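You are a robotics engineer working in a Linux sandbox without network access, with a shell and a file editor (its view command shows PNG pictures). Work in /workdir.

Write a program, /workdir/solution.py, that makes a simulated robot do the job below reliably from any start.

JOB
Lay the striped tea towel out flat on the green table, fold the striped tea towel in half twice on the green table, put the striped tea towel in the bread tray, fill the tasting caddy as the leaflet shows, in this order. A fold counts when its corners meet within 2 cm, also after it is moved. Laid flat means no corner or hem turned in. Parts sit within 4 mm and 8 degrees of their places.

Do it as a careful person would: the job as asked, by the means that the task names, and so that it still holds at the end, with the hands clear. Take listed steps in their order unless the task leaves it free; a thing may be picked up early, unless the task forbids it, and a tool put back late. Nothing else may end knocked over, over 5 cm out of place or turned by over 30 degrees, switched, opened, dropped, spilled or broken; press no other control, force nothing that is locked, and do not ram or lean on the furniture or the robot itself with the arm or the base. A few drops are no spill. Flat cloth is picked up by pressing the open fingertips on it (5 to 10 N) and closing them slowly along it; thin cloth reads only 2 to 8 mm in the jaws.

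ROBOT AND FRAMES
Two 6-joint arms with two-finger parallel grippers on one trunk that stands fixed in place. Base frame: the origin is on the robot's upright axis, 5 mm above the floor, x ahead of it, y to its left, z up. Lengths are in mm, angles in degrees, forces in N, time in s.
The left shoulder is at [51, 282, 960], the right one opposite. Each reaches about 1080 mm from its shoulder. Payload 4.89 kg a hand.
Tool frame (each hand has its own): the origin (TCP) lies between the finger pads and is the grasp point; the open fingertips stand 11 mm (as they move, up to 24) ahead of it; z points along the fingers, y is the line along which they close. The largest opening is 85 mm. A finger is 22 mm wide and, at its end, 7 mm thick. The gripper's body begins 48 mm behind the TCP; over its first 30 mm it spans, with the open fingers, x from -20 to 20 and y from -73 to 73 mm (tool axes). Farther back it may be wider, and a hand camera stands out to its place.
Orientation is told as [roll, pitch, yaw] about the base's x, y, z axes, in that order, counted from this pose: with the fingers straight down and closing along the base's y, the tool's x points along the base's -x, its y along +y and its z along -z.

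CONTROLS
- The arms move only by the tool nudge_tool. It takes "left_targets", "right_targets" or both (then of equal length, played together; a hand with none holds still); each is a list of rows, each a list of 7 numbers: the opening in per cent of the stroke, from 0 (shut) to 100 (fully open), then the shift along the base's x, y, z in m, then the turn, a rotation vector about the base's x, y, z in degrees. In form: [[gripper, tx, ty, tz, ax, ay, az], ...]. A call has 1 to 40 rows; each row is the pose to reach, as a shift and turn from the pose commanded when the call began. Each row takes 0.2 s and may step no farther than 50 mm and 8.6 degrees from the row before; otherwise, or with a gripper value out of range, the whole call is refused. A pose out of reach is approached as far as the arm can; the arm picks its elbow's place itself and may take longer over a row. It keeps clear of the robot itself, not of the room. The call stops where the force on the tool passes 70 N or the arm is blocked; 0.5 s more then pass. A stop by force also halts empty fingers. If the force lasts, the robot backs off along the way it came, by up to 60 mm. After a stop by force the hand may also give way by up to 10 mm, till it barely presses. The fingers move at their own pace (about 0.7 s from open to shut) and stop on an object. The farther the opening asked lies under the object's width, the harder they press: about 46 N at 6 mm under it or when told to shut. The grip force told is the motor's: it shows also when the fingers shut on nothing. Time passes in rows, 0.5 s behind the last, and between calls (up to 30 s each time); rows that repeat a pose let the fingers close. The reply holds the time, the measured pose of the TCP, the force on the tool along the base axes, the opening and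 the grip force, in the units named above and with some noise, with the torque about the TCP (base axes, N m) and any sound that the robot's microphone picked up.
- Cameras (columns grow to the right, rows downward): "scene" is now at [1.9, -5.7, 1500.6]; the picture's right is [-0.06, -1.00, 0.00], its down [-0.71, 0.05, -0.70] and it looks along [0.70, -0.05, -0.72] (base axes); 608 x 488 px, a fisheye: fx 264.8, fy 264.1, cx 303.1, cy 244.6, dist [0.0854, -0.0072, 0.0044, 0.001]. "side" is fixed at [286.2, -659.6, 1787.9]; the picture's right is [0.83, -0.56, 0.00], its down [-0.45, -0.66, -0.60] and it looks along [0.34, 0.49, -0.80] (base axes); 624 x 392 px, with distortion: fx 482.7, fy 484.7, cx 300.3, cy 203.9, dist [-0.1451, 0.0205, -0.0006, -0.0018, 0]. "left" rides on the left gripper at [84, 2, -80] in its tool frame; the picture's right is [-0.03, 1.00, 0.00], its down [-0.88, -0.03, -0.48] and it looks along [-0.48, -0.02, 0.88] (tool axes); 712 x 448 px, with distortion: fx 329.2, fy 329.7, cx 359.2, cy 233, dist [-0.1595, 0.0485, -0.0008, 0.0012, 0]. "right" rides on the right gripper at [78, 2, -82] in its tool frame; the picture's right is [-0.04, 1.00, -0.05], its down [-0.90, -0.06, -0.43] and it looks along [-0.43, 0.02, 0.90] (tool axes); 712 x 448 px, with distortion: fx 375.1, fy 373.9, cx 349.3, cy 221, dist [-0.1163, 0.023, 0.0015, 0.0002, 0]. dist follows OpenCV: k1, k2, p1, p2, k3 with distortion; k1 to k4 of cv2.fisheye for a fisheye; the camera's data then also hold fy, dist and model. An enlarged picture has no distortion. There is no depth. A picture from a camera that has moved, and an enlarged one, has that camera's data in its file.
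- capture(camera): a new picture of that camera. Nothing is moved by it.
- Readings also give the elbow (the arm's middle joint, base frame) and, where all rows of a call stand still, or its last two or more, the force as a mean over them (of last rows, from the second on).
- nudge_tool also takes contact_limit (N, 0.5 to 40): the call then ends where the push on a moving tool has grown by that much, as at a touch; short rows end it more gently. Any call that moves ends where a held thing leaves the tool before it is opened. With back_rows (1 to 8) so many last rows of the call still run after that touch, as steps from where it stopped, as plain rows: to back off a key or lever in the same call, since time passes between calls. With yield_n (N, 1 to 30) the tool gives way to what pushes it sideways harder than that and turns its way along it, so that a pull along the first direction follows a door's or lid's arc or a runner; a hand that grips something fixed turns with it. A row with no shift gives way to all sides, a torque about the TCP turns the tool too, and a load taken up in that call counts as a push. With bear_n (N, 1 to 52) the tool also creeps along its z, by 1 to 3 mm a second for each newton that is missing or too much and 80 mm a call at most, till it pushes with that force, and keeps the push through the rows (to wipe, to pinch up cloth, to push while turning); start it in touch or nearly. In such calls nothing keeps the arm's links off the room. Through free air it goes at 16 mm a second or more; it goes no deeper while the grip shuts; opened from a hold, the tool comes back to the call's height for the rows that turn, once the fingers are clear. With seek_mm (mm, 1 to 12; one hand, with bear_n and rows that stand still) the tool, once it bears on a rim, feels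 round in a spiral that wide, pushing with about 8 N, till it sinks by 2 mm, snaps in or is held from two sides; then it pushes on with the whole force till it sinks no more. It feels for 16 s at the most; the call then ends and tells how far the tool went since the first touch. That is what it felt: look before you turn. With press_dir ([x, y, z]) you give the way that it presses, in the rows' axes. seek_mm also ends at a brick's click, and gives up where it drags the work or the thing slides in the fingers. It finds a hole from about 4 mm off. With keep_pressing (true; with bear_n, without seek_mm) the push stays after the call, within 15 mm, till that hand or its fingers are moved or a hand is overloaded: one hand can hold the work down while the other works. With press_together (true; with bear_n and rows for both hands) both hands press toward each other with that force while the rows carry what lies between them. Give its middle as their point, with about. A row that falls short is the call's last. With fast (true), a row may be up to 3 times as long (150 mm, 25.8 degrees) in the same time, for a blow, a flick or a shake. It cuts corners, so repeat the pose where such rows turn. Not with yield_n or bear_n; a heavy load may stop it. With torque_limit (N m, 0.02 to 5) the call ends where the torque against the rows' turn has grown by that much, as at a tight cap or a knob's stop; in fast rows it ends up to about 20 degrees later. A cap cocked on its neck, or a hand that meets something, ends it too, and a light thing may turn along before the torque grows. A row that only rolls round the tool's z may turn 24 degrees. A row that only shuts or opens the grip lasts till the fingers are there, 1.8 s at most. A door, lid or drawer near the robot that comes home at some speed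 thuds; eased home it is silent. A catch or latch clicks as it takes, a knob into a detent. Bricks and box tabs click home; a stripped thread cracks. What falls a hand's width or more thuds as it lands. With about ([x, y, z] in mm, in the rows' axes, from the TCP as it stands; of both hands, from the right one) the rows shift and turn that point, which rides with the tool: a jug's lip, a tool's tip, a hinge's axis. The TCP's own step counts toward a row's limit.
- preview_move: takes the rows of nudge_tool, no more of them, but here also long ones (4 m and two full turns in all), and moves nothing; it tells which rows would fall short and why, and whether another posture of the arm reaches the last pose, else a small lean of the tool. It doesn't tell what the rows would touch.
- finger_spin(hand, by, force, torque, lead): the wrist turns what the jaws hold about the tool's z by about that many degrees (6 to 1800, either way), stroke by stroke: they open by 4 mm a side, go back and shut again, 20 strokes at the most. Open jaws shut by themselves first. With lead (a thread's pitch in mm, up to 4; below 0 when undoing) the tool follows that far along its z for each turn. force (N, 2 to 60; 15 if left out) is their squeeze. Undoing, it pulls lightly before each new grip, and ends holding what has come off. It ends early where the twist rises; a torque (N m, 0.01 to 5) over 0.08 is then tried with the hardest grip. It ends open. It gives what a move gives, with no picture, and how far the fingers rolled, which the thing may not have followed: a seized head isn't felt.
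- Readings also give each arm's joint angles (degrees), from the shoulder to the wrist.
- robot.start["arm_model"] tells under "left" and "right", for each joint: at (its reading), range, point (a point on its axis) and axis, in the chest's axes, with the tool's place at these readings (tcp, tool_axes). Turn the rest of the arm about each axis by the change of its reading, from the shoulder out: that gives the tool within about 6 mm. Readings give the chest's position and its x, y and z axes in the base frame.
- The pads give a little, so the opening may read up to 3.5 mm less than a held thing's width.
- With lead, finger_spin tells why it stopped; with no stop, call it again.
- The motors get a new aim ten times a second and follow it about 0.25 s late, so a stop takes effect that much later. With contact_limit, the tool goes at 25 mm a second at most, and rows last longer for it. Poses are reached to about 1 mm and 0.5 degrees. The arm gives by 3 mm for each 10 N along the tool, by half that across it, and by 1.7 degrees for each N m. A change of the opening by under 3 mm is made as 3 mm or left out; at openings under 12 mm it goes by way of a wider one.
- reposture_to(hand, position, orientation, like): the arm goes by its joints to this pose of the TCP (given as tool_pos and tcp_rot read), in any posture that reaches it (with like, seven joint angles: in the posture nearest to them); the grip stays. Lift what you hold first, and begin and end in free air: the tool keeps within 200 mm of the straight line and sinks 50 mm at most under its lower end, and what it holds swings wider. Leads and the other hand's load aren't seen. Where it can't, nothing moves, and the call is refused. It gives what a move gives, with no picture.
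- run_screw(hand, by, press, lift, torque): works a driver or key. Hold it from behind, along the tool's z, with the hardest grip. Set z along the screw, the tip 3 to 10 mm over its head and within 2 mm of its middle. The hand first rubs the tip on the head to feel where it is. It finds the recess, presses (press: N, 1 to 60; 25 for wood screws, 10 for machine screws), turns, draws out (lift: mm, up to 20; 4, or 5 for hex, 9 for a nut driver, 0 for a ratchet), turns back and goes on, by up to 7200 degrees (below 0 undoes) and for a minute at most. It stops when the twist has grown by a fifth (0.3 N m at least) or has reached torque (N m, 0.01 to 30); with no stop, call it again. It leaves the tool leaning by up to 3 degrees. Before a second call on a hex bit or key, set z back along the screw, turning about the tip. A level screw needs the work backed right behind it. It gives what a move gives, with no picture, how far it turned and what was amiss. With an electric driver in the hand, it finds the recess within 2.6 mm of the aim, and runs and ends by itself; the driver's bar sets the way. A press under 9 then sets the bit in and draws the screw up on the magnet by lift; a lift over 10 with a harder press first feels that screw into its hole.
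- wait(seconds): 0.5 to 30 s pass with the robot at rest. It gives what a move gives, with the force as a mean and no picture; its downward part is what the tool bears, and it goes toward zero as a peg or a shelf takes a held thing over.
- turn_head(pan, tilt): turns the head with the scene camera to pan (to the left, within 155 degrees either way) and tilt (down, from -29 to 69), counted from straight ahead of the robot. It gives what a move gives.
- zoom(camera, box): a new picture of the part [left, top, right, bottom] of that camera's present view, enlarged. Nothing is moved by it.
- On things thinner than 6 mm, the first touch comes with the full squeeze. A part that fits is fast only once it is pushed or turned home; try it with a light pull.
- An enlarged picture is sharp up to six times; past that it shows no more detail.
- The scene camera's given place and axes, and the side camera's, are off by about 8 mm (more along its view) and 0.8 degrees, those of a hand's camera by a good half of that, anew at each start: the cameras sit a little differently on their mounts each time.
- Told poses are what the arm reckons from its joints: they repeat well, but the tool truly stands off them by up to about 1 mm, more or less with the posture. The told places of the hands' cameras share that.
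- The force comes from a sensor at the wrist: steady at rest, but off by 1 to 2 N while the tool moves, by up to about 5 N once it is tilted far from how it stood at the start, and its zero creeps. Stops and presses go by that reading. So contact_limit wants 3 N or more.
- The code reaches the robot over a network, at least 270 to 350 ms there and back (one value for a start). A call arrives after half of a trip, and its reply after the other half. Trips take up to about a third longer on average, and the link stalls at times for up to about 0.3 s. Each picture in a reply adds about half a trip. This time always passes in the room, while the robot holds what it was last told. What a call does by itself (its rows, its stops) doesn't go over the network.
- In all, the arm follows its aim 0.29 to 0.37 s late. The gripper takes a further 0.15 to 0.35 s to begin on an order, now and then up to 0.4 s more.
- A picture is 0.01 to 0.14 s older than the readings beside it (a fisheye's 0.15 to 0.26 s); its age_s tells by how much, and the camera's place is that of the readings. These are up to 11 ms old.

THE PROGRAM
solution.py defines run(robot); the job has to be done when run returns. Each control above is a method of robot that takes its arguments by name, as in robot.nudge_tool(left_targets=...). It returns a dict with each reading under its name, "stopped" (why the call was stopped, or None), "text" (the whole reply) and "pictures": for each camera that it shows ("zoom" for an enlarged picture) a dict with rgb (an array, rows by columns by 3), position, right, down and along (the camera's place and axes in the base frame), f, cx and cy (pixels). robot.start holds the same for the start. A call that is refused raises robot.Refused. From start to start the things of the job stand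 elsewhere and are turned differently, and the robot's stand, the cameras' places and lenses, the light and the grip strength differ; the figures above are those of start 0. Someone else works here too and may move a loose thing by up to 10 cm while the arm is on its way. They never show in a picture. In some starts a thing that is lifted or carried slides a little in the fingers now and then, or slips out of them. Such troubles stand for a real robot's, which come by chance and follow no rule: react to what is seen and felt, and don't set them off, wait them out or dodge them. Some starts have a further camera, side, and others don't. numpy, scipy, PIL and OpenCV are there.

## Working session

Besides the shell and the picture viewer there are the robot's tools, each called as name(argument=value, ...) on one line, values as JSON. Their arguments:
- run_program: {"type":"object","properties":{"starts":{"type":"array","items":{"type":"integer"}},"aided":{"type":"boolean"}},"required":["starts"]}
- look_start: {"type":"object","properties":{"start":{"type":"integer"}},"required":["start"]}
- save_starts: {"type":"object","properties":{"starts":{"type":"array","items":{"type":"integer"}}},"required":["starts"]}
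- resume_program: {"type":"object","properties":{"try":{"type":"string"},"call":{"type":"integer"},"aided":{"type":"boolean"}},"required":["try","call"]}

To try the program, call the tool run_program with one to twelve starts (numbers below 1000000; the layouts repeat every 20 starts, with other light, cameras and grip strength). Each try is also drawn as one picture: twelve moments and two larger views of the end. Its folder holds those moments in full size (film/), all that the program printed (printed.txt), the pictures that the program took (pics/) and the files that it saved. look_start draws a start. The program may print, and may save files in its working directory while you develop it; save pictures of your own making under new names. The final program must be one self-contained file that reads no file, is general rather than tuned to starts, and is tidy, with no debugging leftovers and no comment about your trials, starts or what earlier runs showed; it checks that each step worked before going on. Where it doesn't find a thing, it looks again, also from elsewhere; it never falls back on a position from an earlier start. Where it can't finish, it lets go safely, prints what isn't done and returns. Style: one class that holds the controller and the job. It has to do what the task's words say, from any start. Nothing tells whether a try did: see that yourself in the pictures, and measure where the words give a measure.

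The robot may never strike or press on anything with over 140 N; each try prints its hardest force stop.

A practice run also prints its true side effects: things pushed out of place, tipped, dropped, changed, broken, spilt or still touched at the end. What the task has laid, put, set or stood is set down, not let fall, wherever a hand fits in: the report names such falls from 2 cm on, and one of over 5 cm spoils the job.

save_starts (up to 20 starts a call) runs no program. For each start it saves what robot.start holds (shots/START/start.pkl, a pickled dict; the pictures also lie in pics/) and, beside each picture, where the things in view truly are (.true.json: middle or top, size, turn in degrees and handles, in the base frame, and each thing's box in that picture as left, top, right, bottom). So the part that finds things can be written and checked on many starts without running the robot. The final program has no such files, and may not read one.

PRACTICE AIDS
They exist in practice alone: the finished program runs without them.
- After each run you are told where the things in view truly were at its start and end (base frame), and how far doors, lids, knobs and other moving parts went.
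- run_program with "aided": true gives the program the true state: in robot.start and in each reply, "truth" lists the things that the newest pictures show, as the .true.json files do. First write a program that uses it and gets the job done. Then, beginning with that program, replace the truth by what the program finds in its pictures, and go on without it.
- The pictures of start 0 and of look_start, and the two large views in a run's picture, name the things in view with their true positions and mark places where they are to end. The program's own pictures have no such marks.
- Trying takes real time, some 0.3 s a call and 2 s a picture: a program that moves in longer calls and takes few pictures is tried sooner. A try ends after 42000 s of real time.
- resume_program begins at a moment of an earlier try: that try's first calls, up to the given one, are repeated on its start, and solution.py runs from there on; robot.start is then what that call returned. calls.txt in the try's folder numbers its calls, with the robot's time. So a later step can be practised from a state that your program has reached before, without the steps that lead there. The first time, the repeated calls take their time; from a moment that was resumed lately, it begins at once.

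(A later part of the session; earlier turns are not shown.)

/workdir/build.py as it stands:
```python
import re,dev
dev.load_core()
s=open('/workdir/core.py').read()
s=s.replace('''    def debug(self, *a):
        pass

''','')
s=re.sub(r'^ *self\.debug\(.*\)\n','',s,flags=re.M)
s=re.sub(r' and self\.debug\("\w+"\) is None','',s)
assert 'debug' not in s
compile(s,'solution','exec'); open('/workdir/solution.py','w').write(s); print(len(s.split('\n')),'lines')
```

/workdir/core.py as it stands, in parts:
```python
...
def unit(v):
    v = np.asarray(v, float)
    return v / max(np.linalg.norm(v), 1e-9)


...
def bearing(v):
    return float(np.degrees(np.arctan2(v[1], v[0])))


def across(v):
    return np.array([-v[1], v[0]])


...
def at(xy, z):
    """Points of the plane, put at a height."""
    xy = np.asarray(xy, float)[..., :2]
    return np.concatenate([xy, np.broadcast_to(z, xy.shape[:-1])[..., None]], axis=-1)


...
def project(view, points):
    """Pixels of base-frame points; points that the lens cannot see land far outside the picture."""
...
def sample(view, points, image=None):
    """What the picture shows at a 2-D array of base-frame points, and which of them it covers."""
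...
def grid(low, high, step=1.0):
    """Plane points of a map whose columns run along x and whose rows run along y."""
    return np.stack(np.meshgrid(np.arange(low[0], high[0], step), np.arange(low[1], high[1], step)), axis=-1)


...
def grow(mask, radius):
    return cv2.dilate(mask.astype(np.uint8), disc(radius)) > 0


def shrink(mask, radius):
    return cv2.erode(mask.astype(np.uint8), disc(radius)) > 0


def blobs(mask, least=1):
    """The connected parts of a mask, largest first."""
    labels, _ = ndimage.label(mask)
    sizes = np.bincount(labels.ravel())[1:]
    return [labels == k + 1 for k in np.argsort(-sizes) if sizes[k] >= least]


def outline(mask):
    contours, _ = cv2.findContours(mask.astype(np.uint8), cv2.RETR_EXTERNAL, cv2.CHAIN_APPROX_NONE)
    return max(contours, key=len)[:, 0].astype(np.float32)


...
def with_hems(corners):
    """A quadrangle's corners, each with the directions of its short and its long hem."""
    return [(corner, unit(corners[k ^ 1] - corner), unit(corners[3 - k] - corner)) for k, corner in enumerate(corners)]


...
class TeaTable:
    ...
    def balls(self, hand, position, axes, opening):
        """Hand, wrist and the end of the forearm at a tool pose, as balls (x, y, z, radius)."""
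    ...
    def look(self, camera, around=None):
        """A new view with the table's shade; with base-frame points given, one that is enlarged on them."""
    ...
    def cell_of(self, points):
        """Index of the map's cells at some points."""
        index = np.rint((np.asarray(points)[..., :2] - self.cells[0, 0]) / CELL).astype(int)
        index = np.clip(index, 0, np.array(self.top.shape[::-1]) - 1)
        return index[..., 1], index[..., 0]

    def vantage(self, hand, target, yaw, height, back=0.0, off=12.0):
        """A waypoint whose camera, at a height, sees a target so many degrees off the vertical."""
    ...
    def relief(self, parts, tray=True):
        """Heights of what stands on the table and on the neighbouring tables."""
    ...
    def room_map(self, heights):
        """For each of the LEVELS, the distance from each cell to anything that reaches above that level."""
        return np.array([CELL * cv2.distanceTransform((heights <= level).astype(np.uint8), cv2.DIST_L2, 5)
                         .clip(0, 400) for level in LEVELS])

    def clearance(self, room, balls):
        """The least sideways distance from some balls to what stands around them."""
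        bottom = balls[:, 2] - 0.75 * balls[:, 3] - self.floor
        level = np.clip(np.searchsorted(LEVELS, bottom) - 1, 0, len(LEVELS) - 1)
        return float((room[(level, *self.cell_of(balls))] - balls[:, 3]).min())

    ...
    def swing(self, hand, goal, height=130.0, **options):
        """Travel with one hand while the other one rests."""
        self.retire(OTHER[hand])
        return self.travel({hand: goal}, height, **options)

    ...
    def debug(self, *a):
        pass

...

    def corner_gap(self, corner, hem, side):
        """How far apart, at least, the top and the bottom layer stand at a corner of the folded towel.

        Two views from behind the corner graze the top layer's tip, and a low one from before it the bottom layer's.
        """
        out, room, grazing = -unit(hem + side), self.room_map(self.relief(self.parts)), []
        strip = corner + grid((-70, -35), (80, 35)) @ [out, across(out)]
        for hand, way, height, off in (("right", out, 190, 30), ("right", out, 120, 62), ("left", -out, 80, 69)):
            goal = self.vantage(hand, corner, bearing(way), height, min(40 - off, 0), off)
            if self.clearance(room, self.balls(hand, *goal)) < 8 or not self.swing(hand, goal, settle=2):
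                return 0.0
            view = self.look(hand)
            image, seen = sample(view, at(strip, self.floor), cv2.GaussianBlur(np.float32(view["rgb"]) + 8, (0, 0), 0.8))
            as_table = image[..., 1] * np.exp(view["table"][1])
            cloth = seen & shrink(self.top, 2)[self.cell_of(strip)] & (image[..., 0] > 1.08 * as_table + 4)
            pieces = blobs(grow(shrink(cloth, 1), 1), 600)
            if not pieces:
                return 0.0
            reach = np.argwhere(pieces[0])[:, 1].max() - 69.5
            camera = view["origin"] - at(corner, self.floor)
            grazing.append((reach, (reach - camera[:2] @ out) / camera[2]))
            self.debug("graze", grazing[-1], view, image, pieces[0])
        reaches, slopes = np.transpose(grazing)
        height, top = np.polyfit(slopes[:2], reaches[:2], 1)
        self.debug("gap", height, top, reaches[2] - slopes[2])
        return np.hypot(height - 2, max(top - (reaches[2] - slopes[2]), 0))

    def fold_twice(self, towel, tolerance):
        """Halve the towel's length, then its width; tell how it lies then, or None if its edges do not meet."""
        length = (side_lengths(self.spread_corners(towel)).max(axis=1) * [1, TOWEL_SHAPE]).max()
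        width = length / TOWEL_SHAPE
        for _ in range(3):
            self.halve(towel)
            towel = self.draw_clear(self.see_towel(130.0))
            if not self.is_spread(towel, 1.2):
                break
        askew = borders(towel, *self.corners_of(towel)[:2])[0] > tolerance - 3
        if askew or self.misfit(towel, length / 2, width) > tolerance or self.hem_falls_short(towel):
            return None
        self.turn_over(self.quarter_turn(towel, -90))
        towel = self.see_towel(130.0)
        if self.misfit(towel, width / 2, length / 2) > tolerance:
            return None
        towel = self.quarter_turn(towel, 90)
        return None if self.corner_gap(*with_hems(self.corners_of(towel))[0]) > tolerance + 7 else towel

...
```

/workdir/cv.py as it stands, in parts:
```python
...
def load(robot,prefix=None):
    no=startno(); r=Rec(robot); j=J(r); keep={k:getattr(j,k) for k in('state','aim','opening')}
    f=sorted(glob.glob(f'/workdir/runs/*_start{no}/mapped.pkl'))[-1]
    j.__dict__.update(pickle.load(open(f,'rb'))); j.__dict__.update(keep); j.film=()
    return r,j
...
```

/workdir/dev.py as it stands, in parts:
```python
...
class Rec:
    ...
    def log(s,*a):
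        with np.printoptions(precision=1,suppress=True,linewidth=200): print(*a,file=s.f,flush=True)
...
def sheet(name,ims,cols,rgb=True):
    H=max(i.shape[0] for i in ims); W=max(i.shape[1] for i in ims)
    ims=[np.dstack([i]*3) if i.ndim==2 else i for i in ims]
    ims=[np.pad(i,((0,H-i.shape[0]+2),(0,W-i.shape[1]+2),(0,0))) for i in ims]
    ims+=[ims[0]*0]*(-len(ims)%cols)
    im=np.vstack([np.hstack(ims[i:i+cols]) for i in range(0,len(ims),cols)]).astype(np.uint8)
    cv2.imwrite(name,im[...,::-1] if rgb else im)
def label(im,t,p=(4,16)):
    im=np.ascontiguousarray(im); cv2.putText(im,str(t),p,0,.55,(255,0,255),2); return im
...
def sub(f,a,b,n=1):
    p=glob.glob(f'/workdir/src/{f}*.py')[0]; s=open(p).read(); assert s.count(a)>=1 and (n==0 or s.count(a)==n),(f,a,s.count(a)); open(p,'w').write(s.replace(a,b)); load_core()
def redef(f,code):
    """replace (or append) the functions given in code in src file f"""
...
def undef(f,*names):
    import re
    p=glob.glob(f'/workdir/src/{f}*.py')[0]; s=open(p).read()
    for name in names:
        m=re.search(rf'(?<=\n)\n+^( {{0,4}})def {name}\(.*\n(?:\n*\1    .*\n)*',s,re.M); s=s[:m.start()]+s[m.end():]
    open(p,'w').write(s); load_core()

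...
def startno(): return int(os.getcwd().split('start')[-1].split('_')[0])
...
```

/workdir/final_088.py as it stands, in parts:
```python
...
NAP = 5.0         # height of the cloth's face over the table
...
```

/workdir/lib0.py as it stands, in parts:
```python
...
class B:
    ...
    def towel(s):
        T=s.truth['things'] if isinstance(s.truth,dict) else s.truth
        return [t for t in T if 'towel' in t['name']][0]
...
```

```bash
cd /workdir && sed -n 1045,1070p core.py; cat > e95.py <<'E'
from dev import *
undef('s_fold','corner_gap')
sub('s_fold','''    def fold_twice(self, towel, tolerance):
''','''    def graze(self, hand, corner, out, height, off):
        """Look outward at a corner, so many degrees off the vertical, or inward if those are below 0.

        Tell the slope of the ray that grazes the cloth and how far out it meets the table; nothing without a clear view.
        """
        goal = self.vantage(hand, corner, bearing(off * out), height, 40 - abs(off), abs(off))
        room = self.room_map(self.relief(self.parts))
        if self.clearance(room, self.balls(hand, *goal)) < 8 or not self.swing(hand, goal, settle=3):
            return None
        strip = at(corner + grid((-70, -35), (80, 35), 0.5) @ [out, across(out)], self.floor)
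        view = self.look(hand, strip[::139, ::23].reshape(-1, 3))
        image, seen = sample(view, strip, cv2.GaussianBlur(np.float32(view["rgb"]) + 8, (0, 0), 1.2))
        redder = image[..., 0] > 1.08 * np.exp(view["table"][1]) * image[..., 1] + 4
        pieces = blobs(grow(shrink(seen & redder & shrink(self.top, 2)[self.cell_of(strip)], 1), 1), 2500)
        if not pieces:
            return None
        reach = np.argwhere(pieces[0])[:, 1].max() / 2 - 70
        camera = view["origin"] - at(corner, self.floor)
        self.debug("graze", (reach, (reach - camera[:2] @ out) / camera[2]), view, image, pieces[0])
        return (reach - camera[:2] @ out) / camera[2], reach

    def corner_gap(self, corner, hem, side):
        """How far apart the top and the bottom layer stand, at least, at a corner of the folded towel."""
        rays = [self.graze(hand, corner, -unit(hem + side), height, off)
                for hand, height, off in (("right", 220, 30), ("right", 110, 62), ("left", 80, -69))]
        if None in rays:
            return 0.0
        slopes, reaches = np.transpose(rays)
        height, top = np.polyfit(slopes[:2], reaches[:2], 1)
        self.debug("gap", height, top, reaches[2] - slopes[2])
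        return np.hypot(height - 2, max(top - reaches[2] + slopes[2], 0))

    def fold_twice(self, towel, tolerance):
''')
E
python3 e95.py; cat > cv2_.py <<'E'
import sys; sys.path.insert(0,"/workdir")
from cv import *
def run(robot):
    r,j=load(robot); j.parts=[]
    d=pickle.load(open(sorted(glob.glob(f'/workdir/runs/*_start{startno()}/close_a.pkl'))[-1],'rb'))
    got=[]; old=j.debug
    def dbg(name,*a):
        if name=='graze': got.append(a)
        old(name,*a)
    j.debug=dbg
    H=with_hems(d['corners']); c,h,s=H[0]; out=-unit(h+s)
    r.log('GAP',j.corner_gap(*H[0]),np.c_[(j.C()[:,:2]-c)@np.array([out,across(out)]).T,j.C()[:,2]-j.floor])
    for a in(('left',220,30),('left',110,62),('right',80,-69)): j.graze(a[0],c,out,*a[1:])
    pickle.dump((got,H,j.floor,j.C()),open('graze.pkl','wb'))
E
cp cv2_.py solution.py; cat > gz.py <<'E'
from core import *
from dev import *
ims=[]
for f in sys.argv[1:]:
    got,H,floor,C=pickle.load(open(f,'rb'))
    for k,(g,v,im,m) in enumerate(got):
        im=v['rgb'].copy()
        for q in project(v,C): cv2.circle(im,tuple(q.astype(int)),3,(0,0,255),-1)
        c=project(v,at(H[0][0],floor+5)).astype(int)
        ims.append(label(cv2.getRectSubPix(im,(300,260),tuple(map(float,c))),np.round(g,1)))
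    for g,v,im,m in got:
        im=(255*((im-8).clip(0,255)/255)**.7).astype(np.uint8)
        for p in outline(m).astype(int)[::2]: im[p[1],p[0]]=(255,255,0)
        ims.append(im)
sheet('v/a.png',ims,6)
E
```

```text
            self.travel({hand: before}, settle=1)
            touched = not self.move({hand: [against]}, speed=8, contact_limit=4)
            felt.append(self.pose(hand)[0][:2] + 11 * ahead if touched else place)
            self.debug("edge", touched, self.on_table(felt[-1]), self.force(hand))
            self.move({hand: [before]})
            self.retire(hand)
        self.edge, self.ahead = np.mean(felt, axis=0), bearing(felt[0] - felt[1]) - 90

    def touch_table(self, bare):
        """Feel the table's height with shut fingers, at a bare place."""
        room = ndimage.distance_transform_edt(bare & self.top)
        room[np.linalg.norm(self.cells - self.arm["left"]["base"][:2], axis=-1) > 860] = 0
        place = self.cells[np.unravel_index(room.argmax(), room.shape)]
        self.travel({"left": self.fingertips(place, 12, attitude(), 0.0), "right": self.rest("right")}, settle=2)
        idle = self.force("left")[2]
        if not self.move({"left": [self.fingertips(place, -10, attitude(), 0.0)]}, speed=8, contact_limit=4):
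            self.floor = self.pose("left")[0][2] - tip_reach(0) + 0.05 * (self.force("left")[2] - idle)
        self.travel({"left": self.rest("left")})

    def sightings(self, views, low, high):
        """The parts that some views show standing in the caddy, on the table or just beside it, the clearest first."""
        groups, feet = [], SOCKET_FLOOR * self.scale * self.under_caddy()
        ground = (self.top | self.verge & grow(self.top, 70 / CELL)) & (self.leaflet == 0)
        for view in views:
            for kind, place, clarity in find_parts(view, self.floor, low, high, self.scale):
                if ground[self.cell_of(place)]:
```

resume_program(try="090_start168", call=293, aided=true)

```text
start 168: the program ran to its end; ended at 904 s after 23 calls; force stops 0; side effects: none; picture: runs/095_start168/film.png
truly, at the start (base frame, mm): striped tea towel middle [746.0, 143.0, 756.0], its own corners [[779.0, 180.0, 735.0], [713.0, 240.0, 735.0], [708.0, 189.0, 735.0], [730.0, 151.0, 801.0]], 19% lying open; green table top [865.0, 149.0, 734.0], turned -84.0 degrees; bread tray top [839.0, 434.0, 739.0], turned -80.0 degrees; strawberry jam jar middle [763.0, -53.0, 757.0], turned -166.0 degrees; spoon pot middle [836.0, -3.0, 760.0], turned 158.0 degrees; marmalade jar middle [692.0, -131.0, 757.0], turned -141.0 degrees; spoon pot middle [991.0, -39.0, 760.0], turned -170.0 degrees; blueberry jam jar middle [670.0, -247.0, 757.0], turned -155.0 degrees; spoon pot middle [977.0, -155.0, 760.0], turned -150.0 degrees; plain mini bagel middle [710.0, -378.0, 746.0], turned -93.0 degrees; tasting caddy middle [843.0, -178.0, 746.0], turned -72.0 degrees; cocoa mini bagel middle [799.0, -381.0, 746.0], turned -64.0 degrees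; green tea mini bagel middle [701.0, -490.0, 746.0], turned 94.0 degrees
truly, at the end (base frame, mm): striped tea towel middle [728.0, 100.0, 742.0], its own corners [[621.0, 168.0, 744.0], [628.0, 144.0, 736.0], [627.0, 156.0, 739.0], [622.0, 161.0, 742.0]], 26% lying open; green table top [865.0, 149.0, 734.0], turned -84.0 degrees; bread tray top [839.0, 434.0, 739.0], turned -80.0 degrees; strawberry jam jar middle [730.0, -203.0, 757.0], turned -176.0 degrees; spoon pot middle [733.0, -273.0, 760.0], turned 142.0 degrees; marmalade jar middle [692.0, -131.0, 757.0], turned -141.0 degrees; spoon pot middle [648.0, -183.0, 760.0], turned -170.0 degrees; blueberry jam jar middle [670.0, -247.0, 757.0], turned -155.0 degrees; spoon pot middle [977.0, -155.0, 760.0], turned -150.0 degrees; bread tray middle [839.0, 434.0, 748.0], turned -80.0 degrees; folded yellow t-shirt middle [684.0, 739.0, 783.0]; folded yellow t-shirt middle [688.0, 735.0, 763.0]; folded yellow t-shirt middle [687.0, 743.0, 744.0]
```

```bash
cd /workdir; d=$(ls -d runs/*_start168 | tail -1); cut -c1-200 $d/log.txt | grep -v -e capture -e zoom; cat $d/printed.txt; python3 gz.py $d/graze.pkl
```

```text
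#3 nudge_tool t=855.3 real=5 L[17] [480.5, 529.2, 1070.6] [0, 0, 0] F[0.5, 0.1, 0.8] g85.3 
#4 nudge_tool t=859.2 real=8 R[14] [669.0, 119.3, 872.8] [0, 10, 142] F[0.2, 0.2, -0.3] g84.8 
DBG graze [[11.0, 0.59], 'view', 'arr', 'arr']
#7 nudge_tool t=863.9 real=12 R[12] [699.6, 95.4, 809.0] [0, -22, 142] F[-1.0, 0.1, 0.4] g84.8 
DBG graze [[33.0, 1.92], 'view', 'arr', 'arr']
#10 nudge_tool t=871.5 real=19 R[27] [480.1, -530.1, 1070.5] [0, 0, 0] F[0.0, 0.8, 0.1] g84.8 
#11 nudge_tool t=875.6 real=22 L[15] [552.0, 220.0, 787.9] [0, -29, -38] F[2.0, -0.6, 0.2] g85.3 
DBG graze [[-22.0, -2.65], 'view', 'arr', 'arr']
DBG gap [16.45, 1.34, -19.35]
GAP 25.239456541286142 [[  1.   -6.6  10. ]
 [-19.3   8.    2. ]
 [-11.1  -0.8   5. ]
 [ -4.1  -1.7   8. ]]
#14 nudge_tool t=884.5 real=29 L[33] [659.5, 122.8, 859.7] [0, 10, 142] F[0.7, -0.1, 0.3] g85.3 
DBG graze [[11.0, 0.62], 'view', 'arr', 'arr']
#17 nudge_tool t=889.2 real=33 L[12] [686.8, 102.0, 802.7] [0, -22, 142] F[-1.0, 2.0, 0.8] g85.3 
DBG graze [[36.0, 2.11], 'view', 'arr', 'arr']
#20 nudge_tool t=897.1 real=40 L[27] [480.7, 529.9, 1069.7] [0, 0, 0] F[1.0, 0.2, 0.6] g85.3 
#21 nudge_tool t=903.1 real=44 R[24] [538.4, 226.9, 791.7] [0, -29, -38] F[1.2, 0.0, -0.1] g84.8 
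DBG graze [[-21.0, -2.46], 'view', 'arr', 'arr']
```

View /workdir/v/a.png

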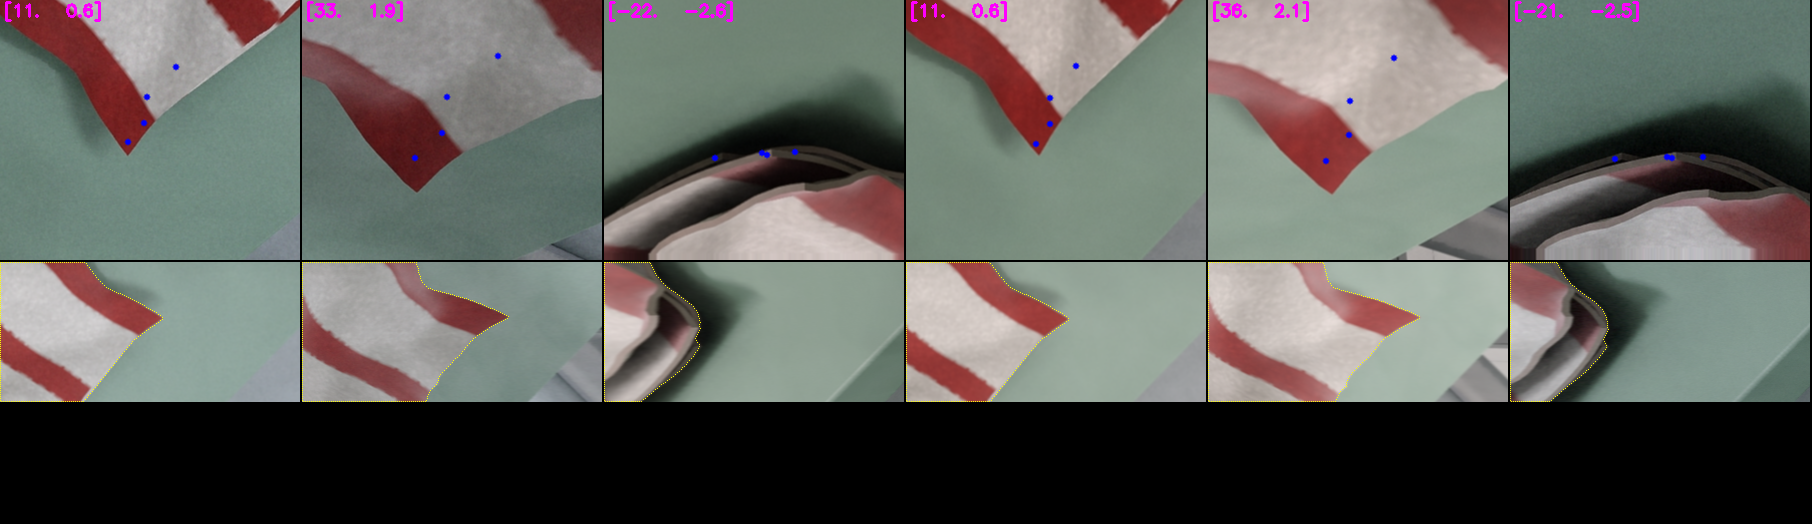

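```bash
cd /workdir && cat > e96.py <<'E'
from dev import *
sub('s_fold','strip[::139, ::23].reshape(-1, 3)','strip.reshape(-1, 3)')
redef('s_fold','''    def corner_gap(self, corner, hem, side):
        """How far the top layer stands up from the bottom one, or out beyond it, at a corner of the folded towel."""
        grazing = [self.graze(hand, corner, -unit(hem + side), height, off)
                   for hand, height, off in (("right", 220, 30), ("right", 110, 62), ("left", 80, -69))]
        if None in grazing:
            return 0.0
        slopes, reaches = np.transpose(grazing)
        height, top = np.polyfit(slopes[:2], reaches[:2], 1)
        bottom = reaches[2] - slopes[2]
        self.debug("gap", height, top, bottom)
        return np.hypot(height - NAP, 0.85 * max(top - bottom, 0))
''')
sub('s_fold','> tolerance + 7 else','> tolerance + 4 else')
E
python3 e96.py; python3 build.py; python3 lint.py solution.py | grep -v "unused local"; diff final_088.py solution.py; cp solution.py final_096.py; cp -r src src_096
```

```text
2342 lines
unused globals {'run'}
missing set() unused {'work', '__init__'}
long []
2117a2118,2148
>     def graze(self, hand, corner, out, height, off):
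>         """Look outward at a corner, so many degrees off the vertical, or inward if those are below 0.
> 
>         Tell the slope of the ray that grazes the cloth and how far out it meets the table; nothing without a clear view.
>         """
>         goal = self.vantage(hand, corner, bearing(off * out), height, 40 - abs(off), abs(off))
>         room = self.room_map(self.relief(self.parts))
>         if self.clearance(room, self.balls(hand, *goal)) < 8 or not self.swing(hand, goal, settle=3):
>             return None
>         strip = at(corner + grid((-70, -35), (80, 35), 0.5) @ [out, across(out)], self.floor)
>         view = self.look(hand, strip.reshape(-1, 3))
>         image, seen = sample(view, strip, cv2.GaussianBlur(np.float32(view["rgb"]) + 8, (0, 0), 1.2))
>         redder = image[..., 0] > 1.08 * np.exp(view["table"][1]) * image[..., 1] + 4
>         pieces = blobs(grow(shrink(seen & redder & shrink(self.top, 2)[self.cell_of(strip)], 1), 1), 2500)
>         if not pieces:
>             return None
>         reach = np.argwhere(pieces[0])[:, 1].max() / 2 - 70
>         camera = view["origin"] - at(corner, self.floor)
>         return (reach - camera[:2] @ out) / camera[2], reach
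> 
>     def corner_gap(self, corner, hem, side):
>         """How far the top layer stands up from the bottom one, or out beyond it, at a corner of the folded towel."""
>         grazing = [self.graze(hand, corner, -unit(hem + side), height, off)
>                    for hand, height, off in (("right", 220, 30), ("right", 110, 62), ("left", 80, -69))]
>         if None in grazing:
>             return 0.0
>         slopes, reaches = np.transpose(grazing)
>         height, top = np.polyfit(slopes[:2], reaches[:2], 1)
>         bottom = reaches[2] - slopes[2]
>         return np.hypot(height - NAP, 0.85 * max(top - bottom, 0))
> 
2132c2163,2166
<         return None if self.misfit(towel, width / 2, length / 2) > tolerance else towel
---
>         if self.misfit(towel, width / 2, length / 2) > tolerance:
>             return None
>         towel = self.quarter_turn(towel, 90)
>         return None if self.corner_gap(*with_hems(self.corners_of(towel))[0]) > tolerance + 4 else towel
2157c2191
<         nears, fars = self.take_end(self.quarter_turn(towel, 90), {"left": PACKET_GRIP}, OVERHANG + 4)
---
>         nears, fars = self.take_end(towel, {"left": PACKET_GRIP}, OVERHANG + 4)
```

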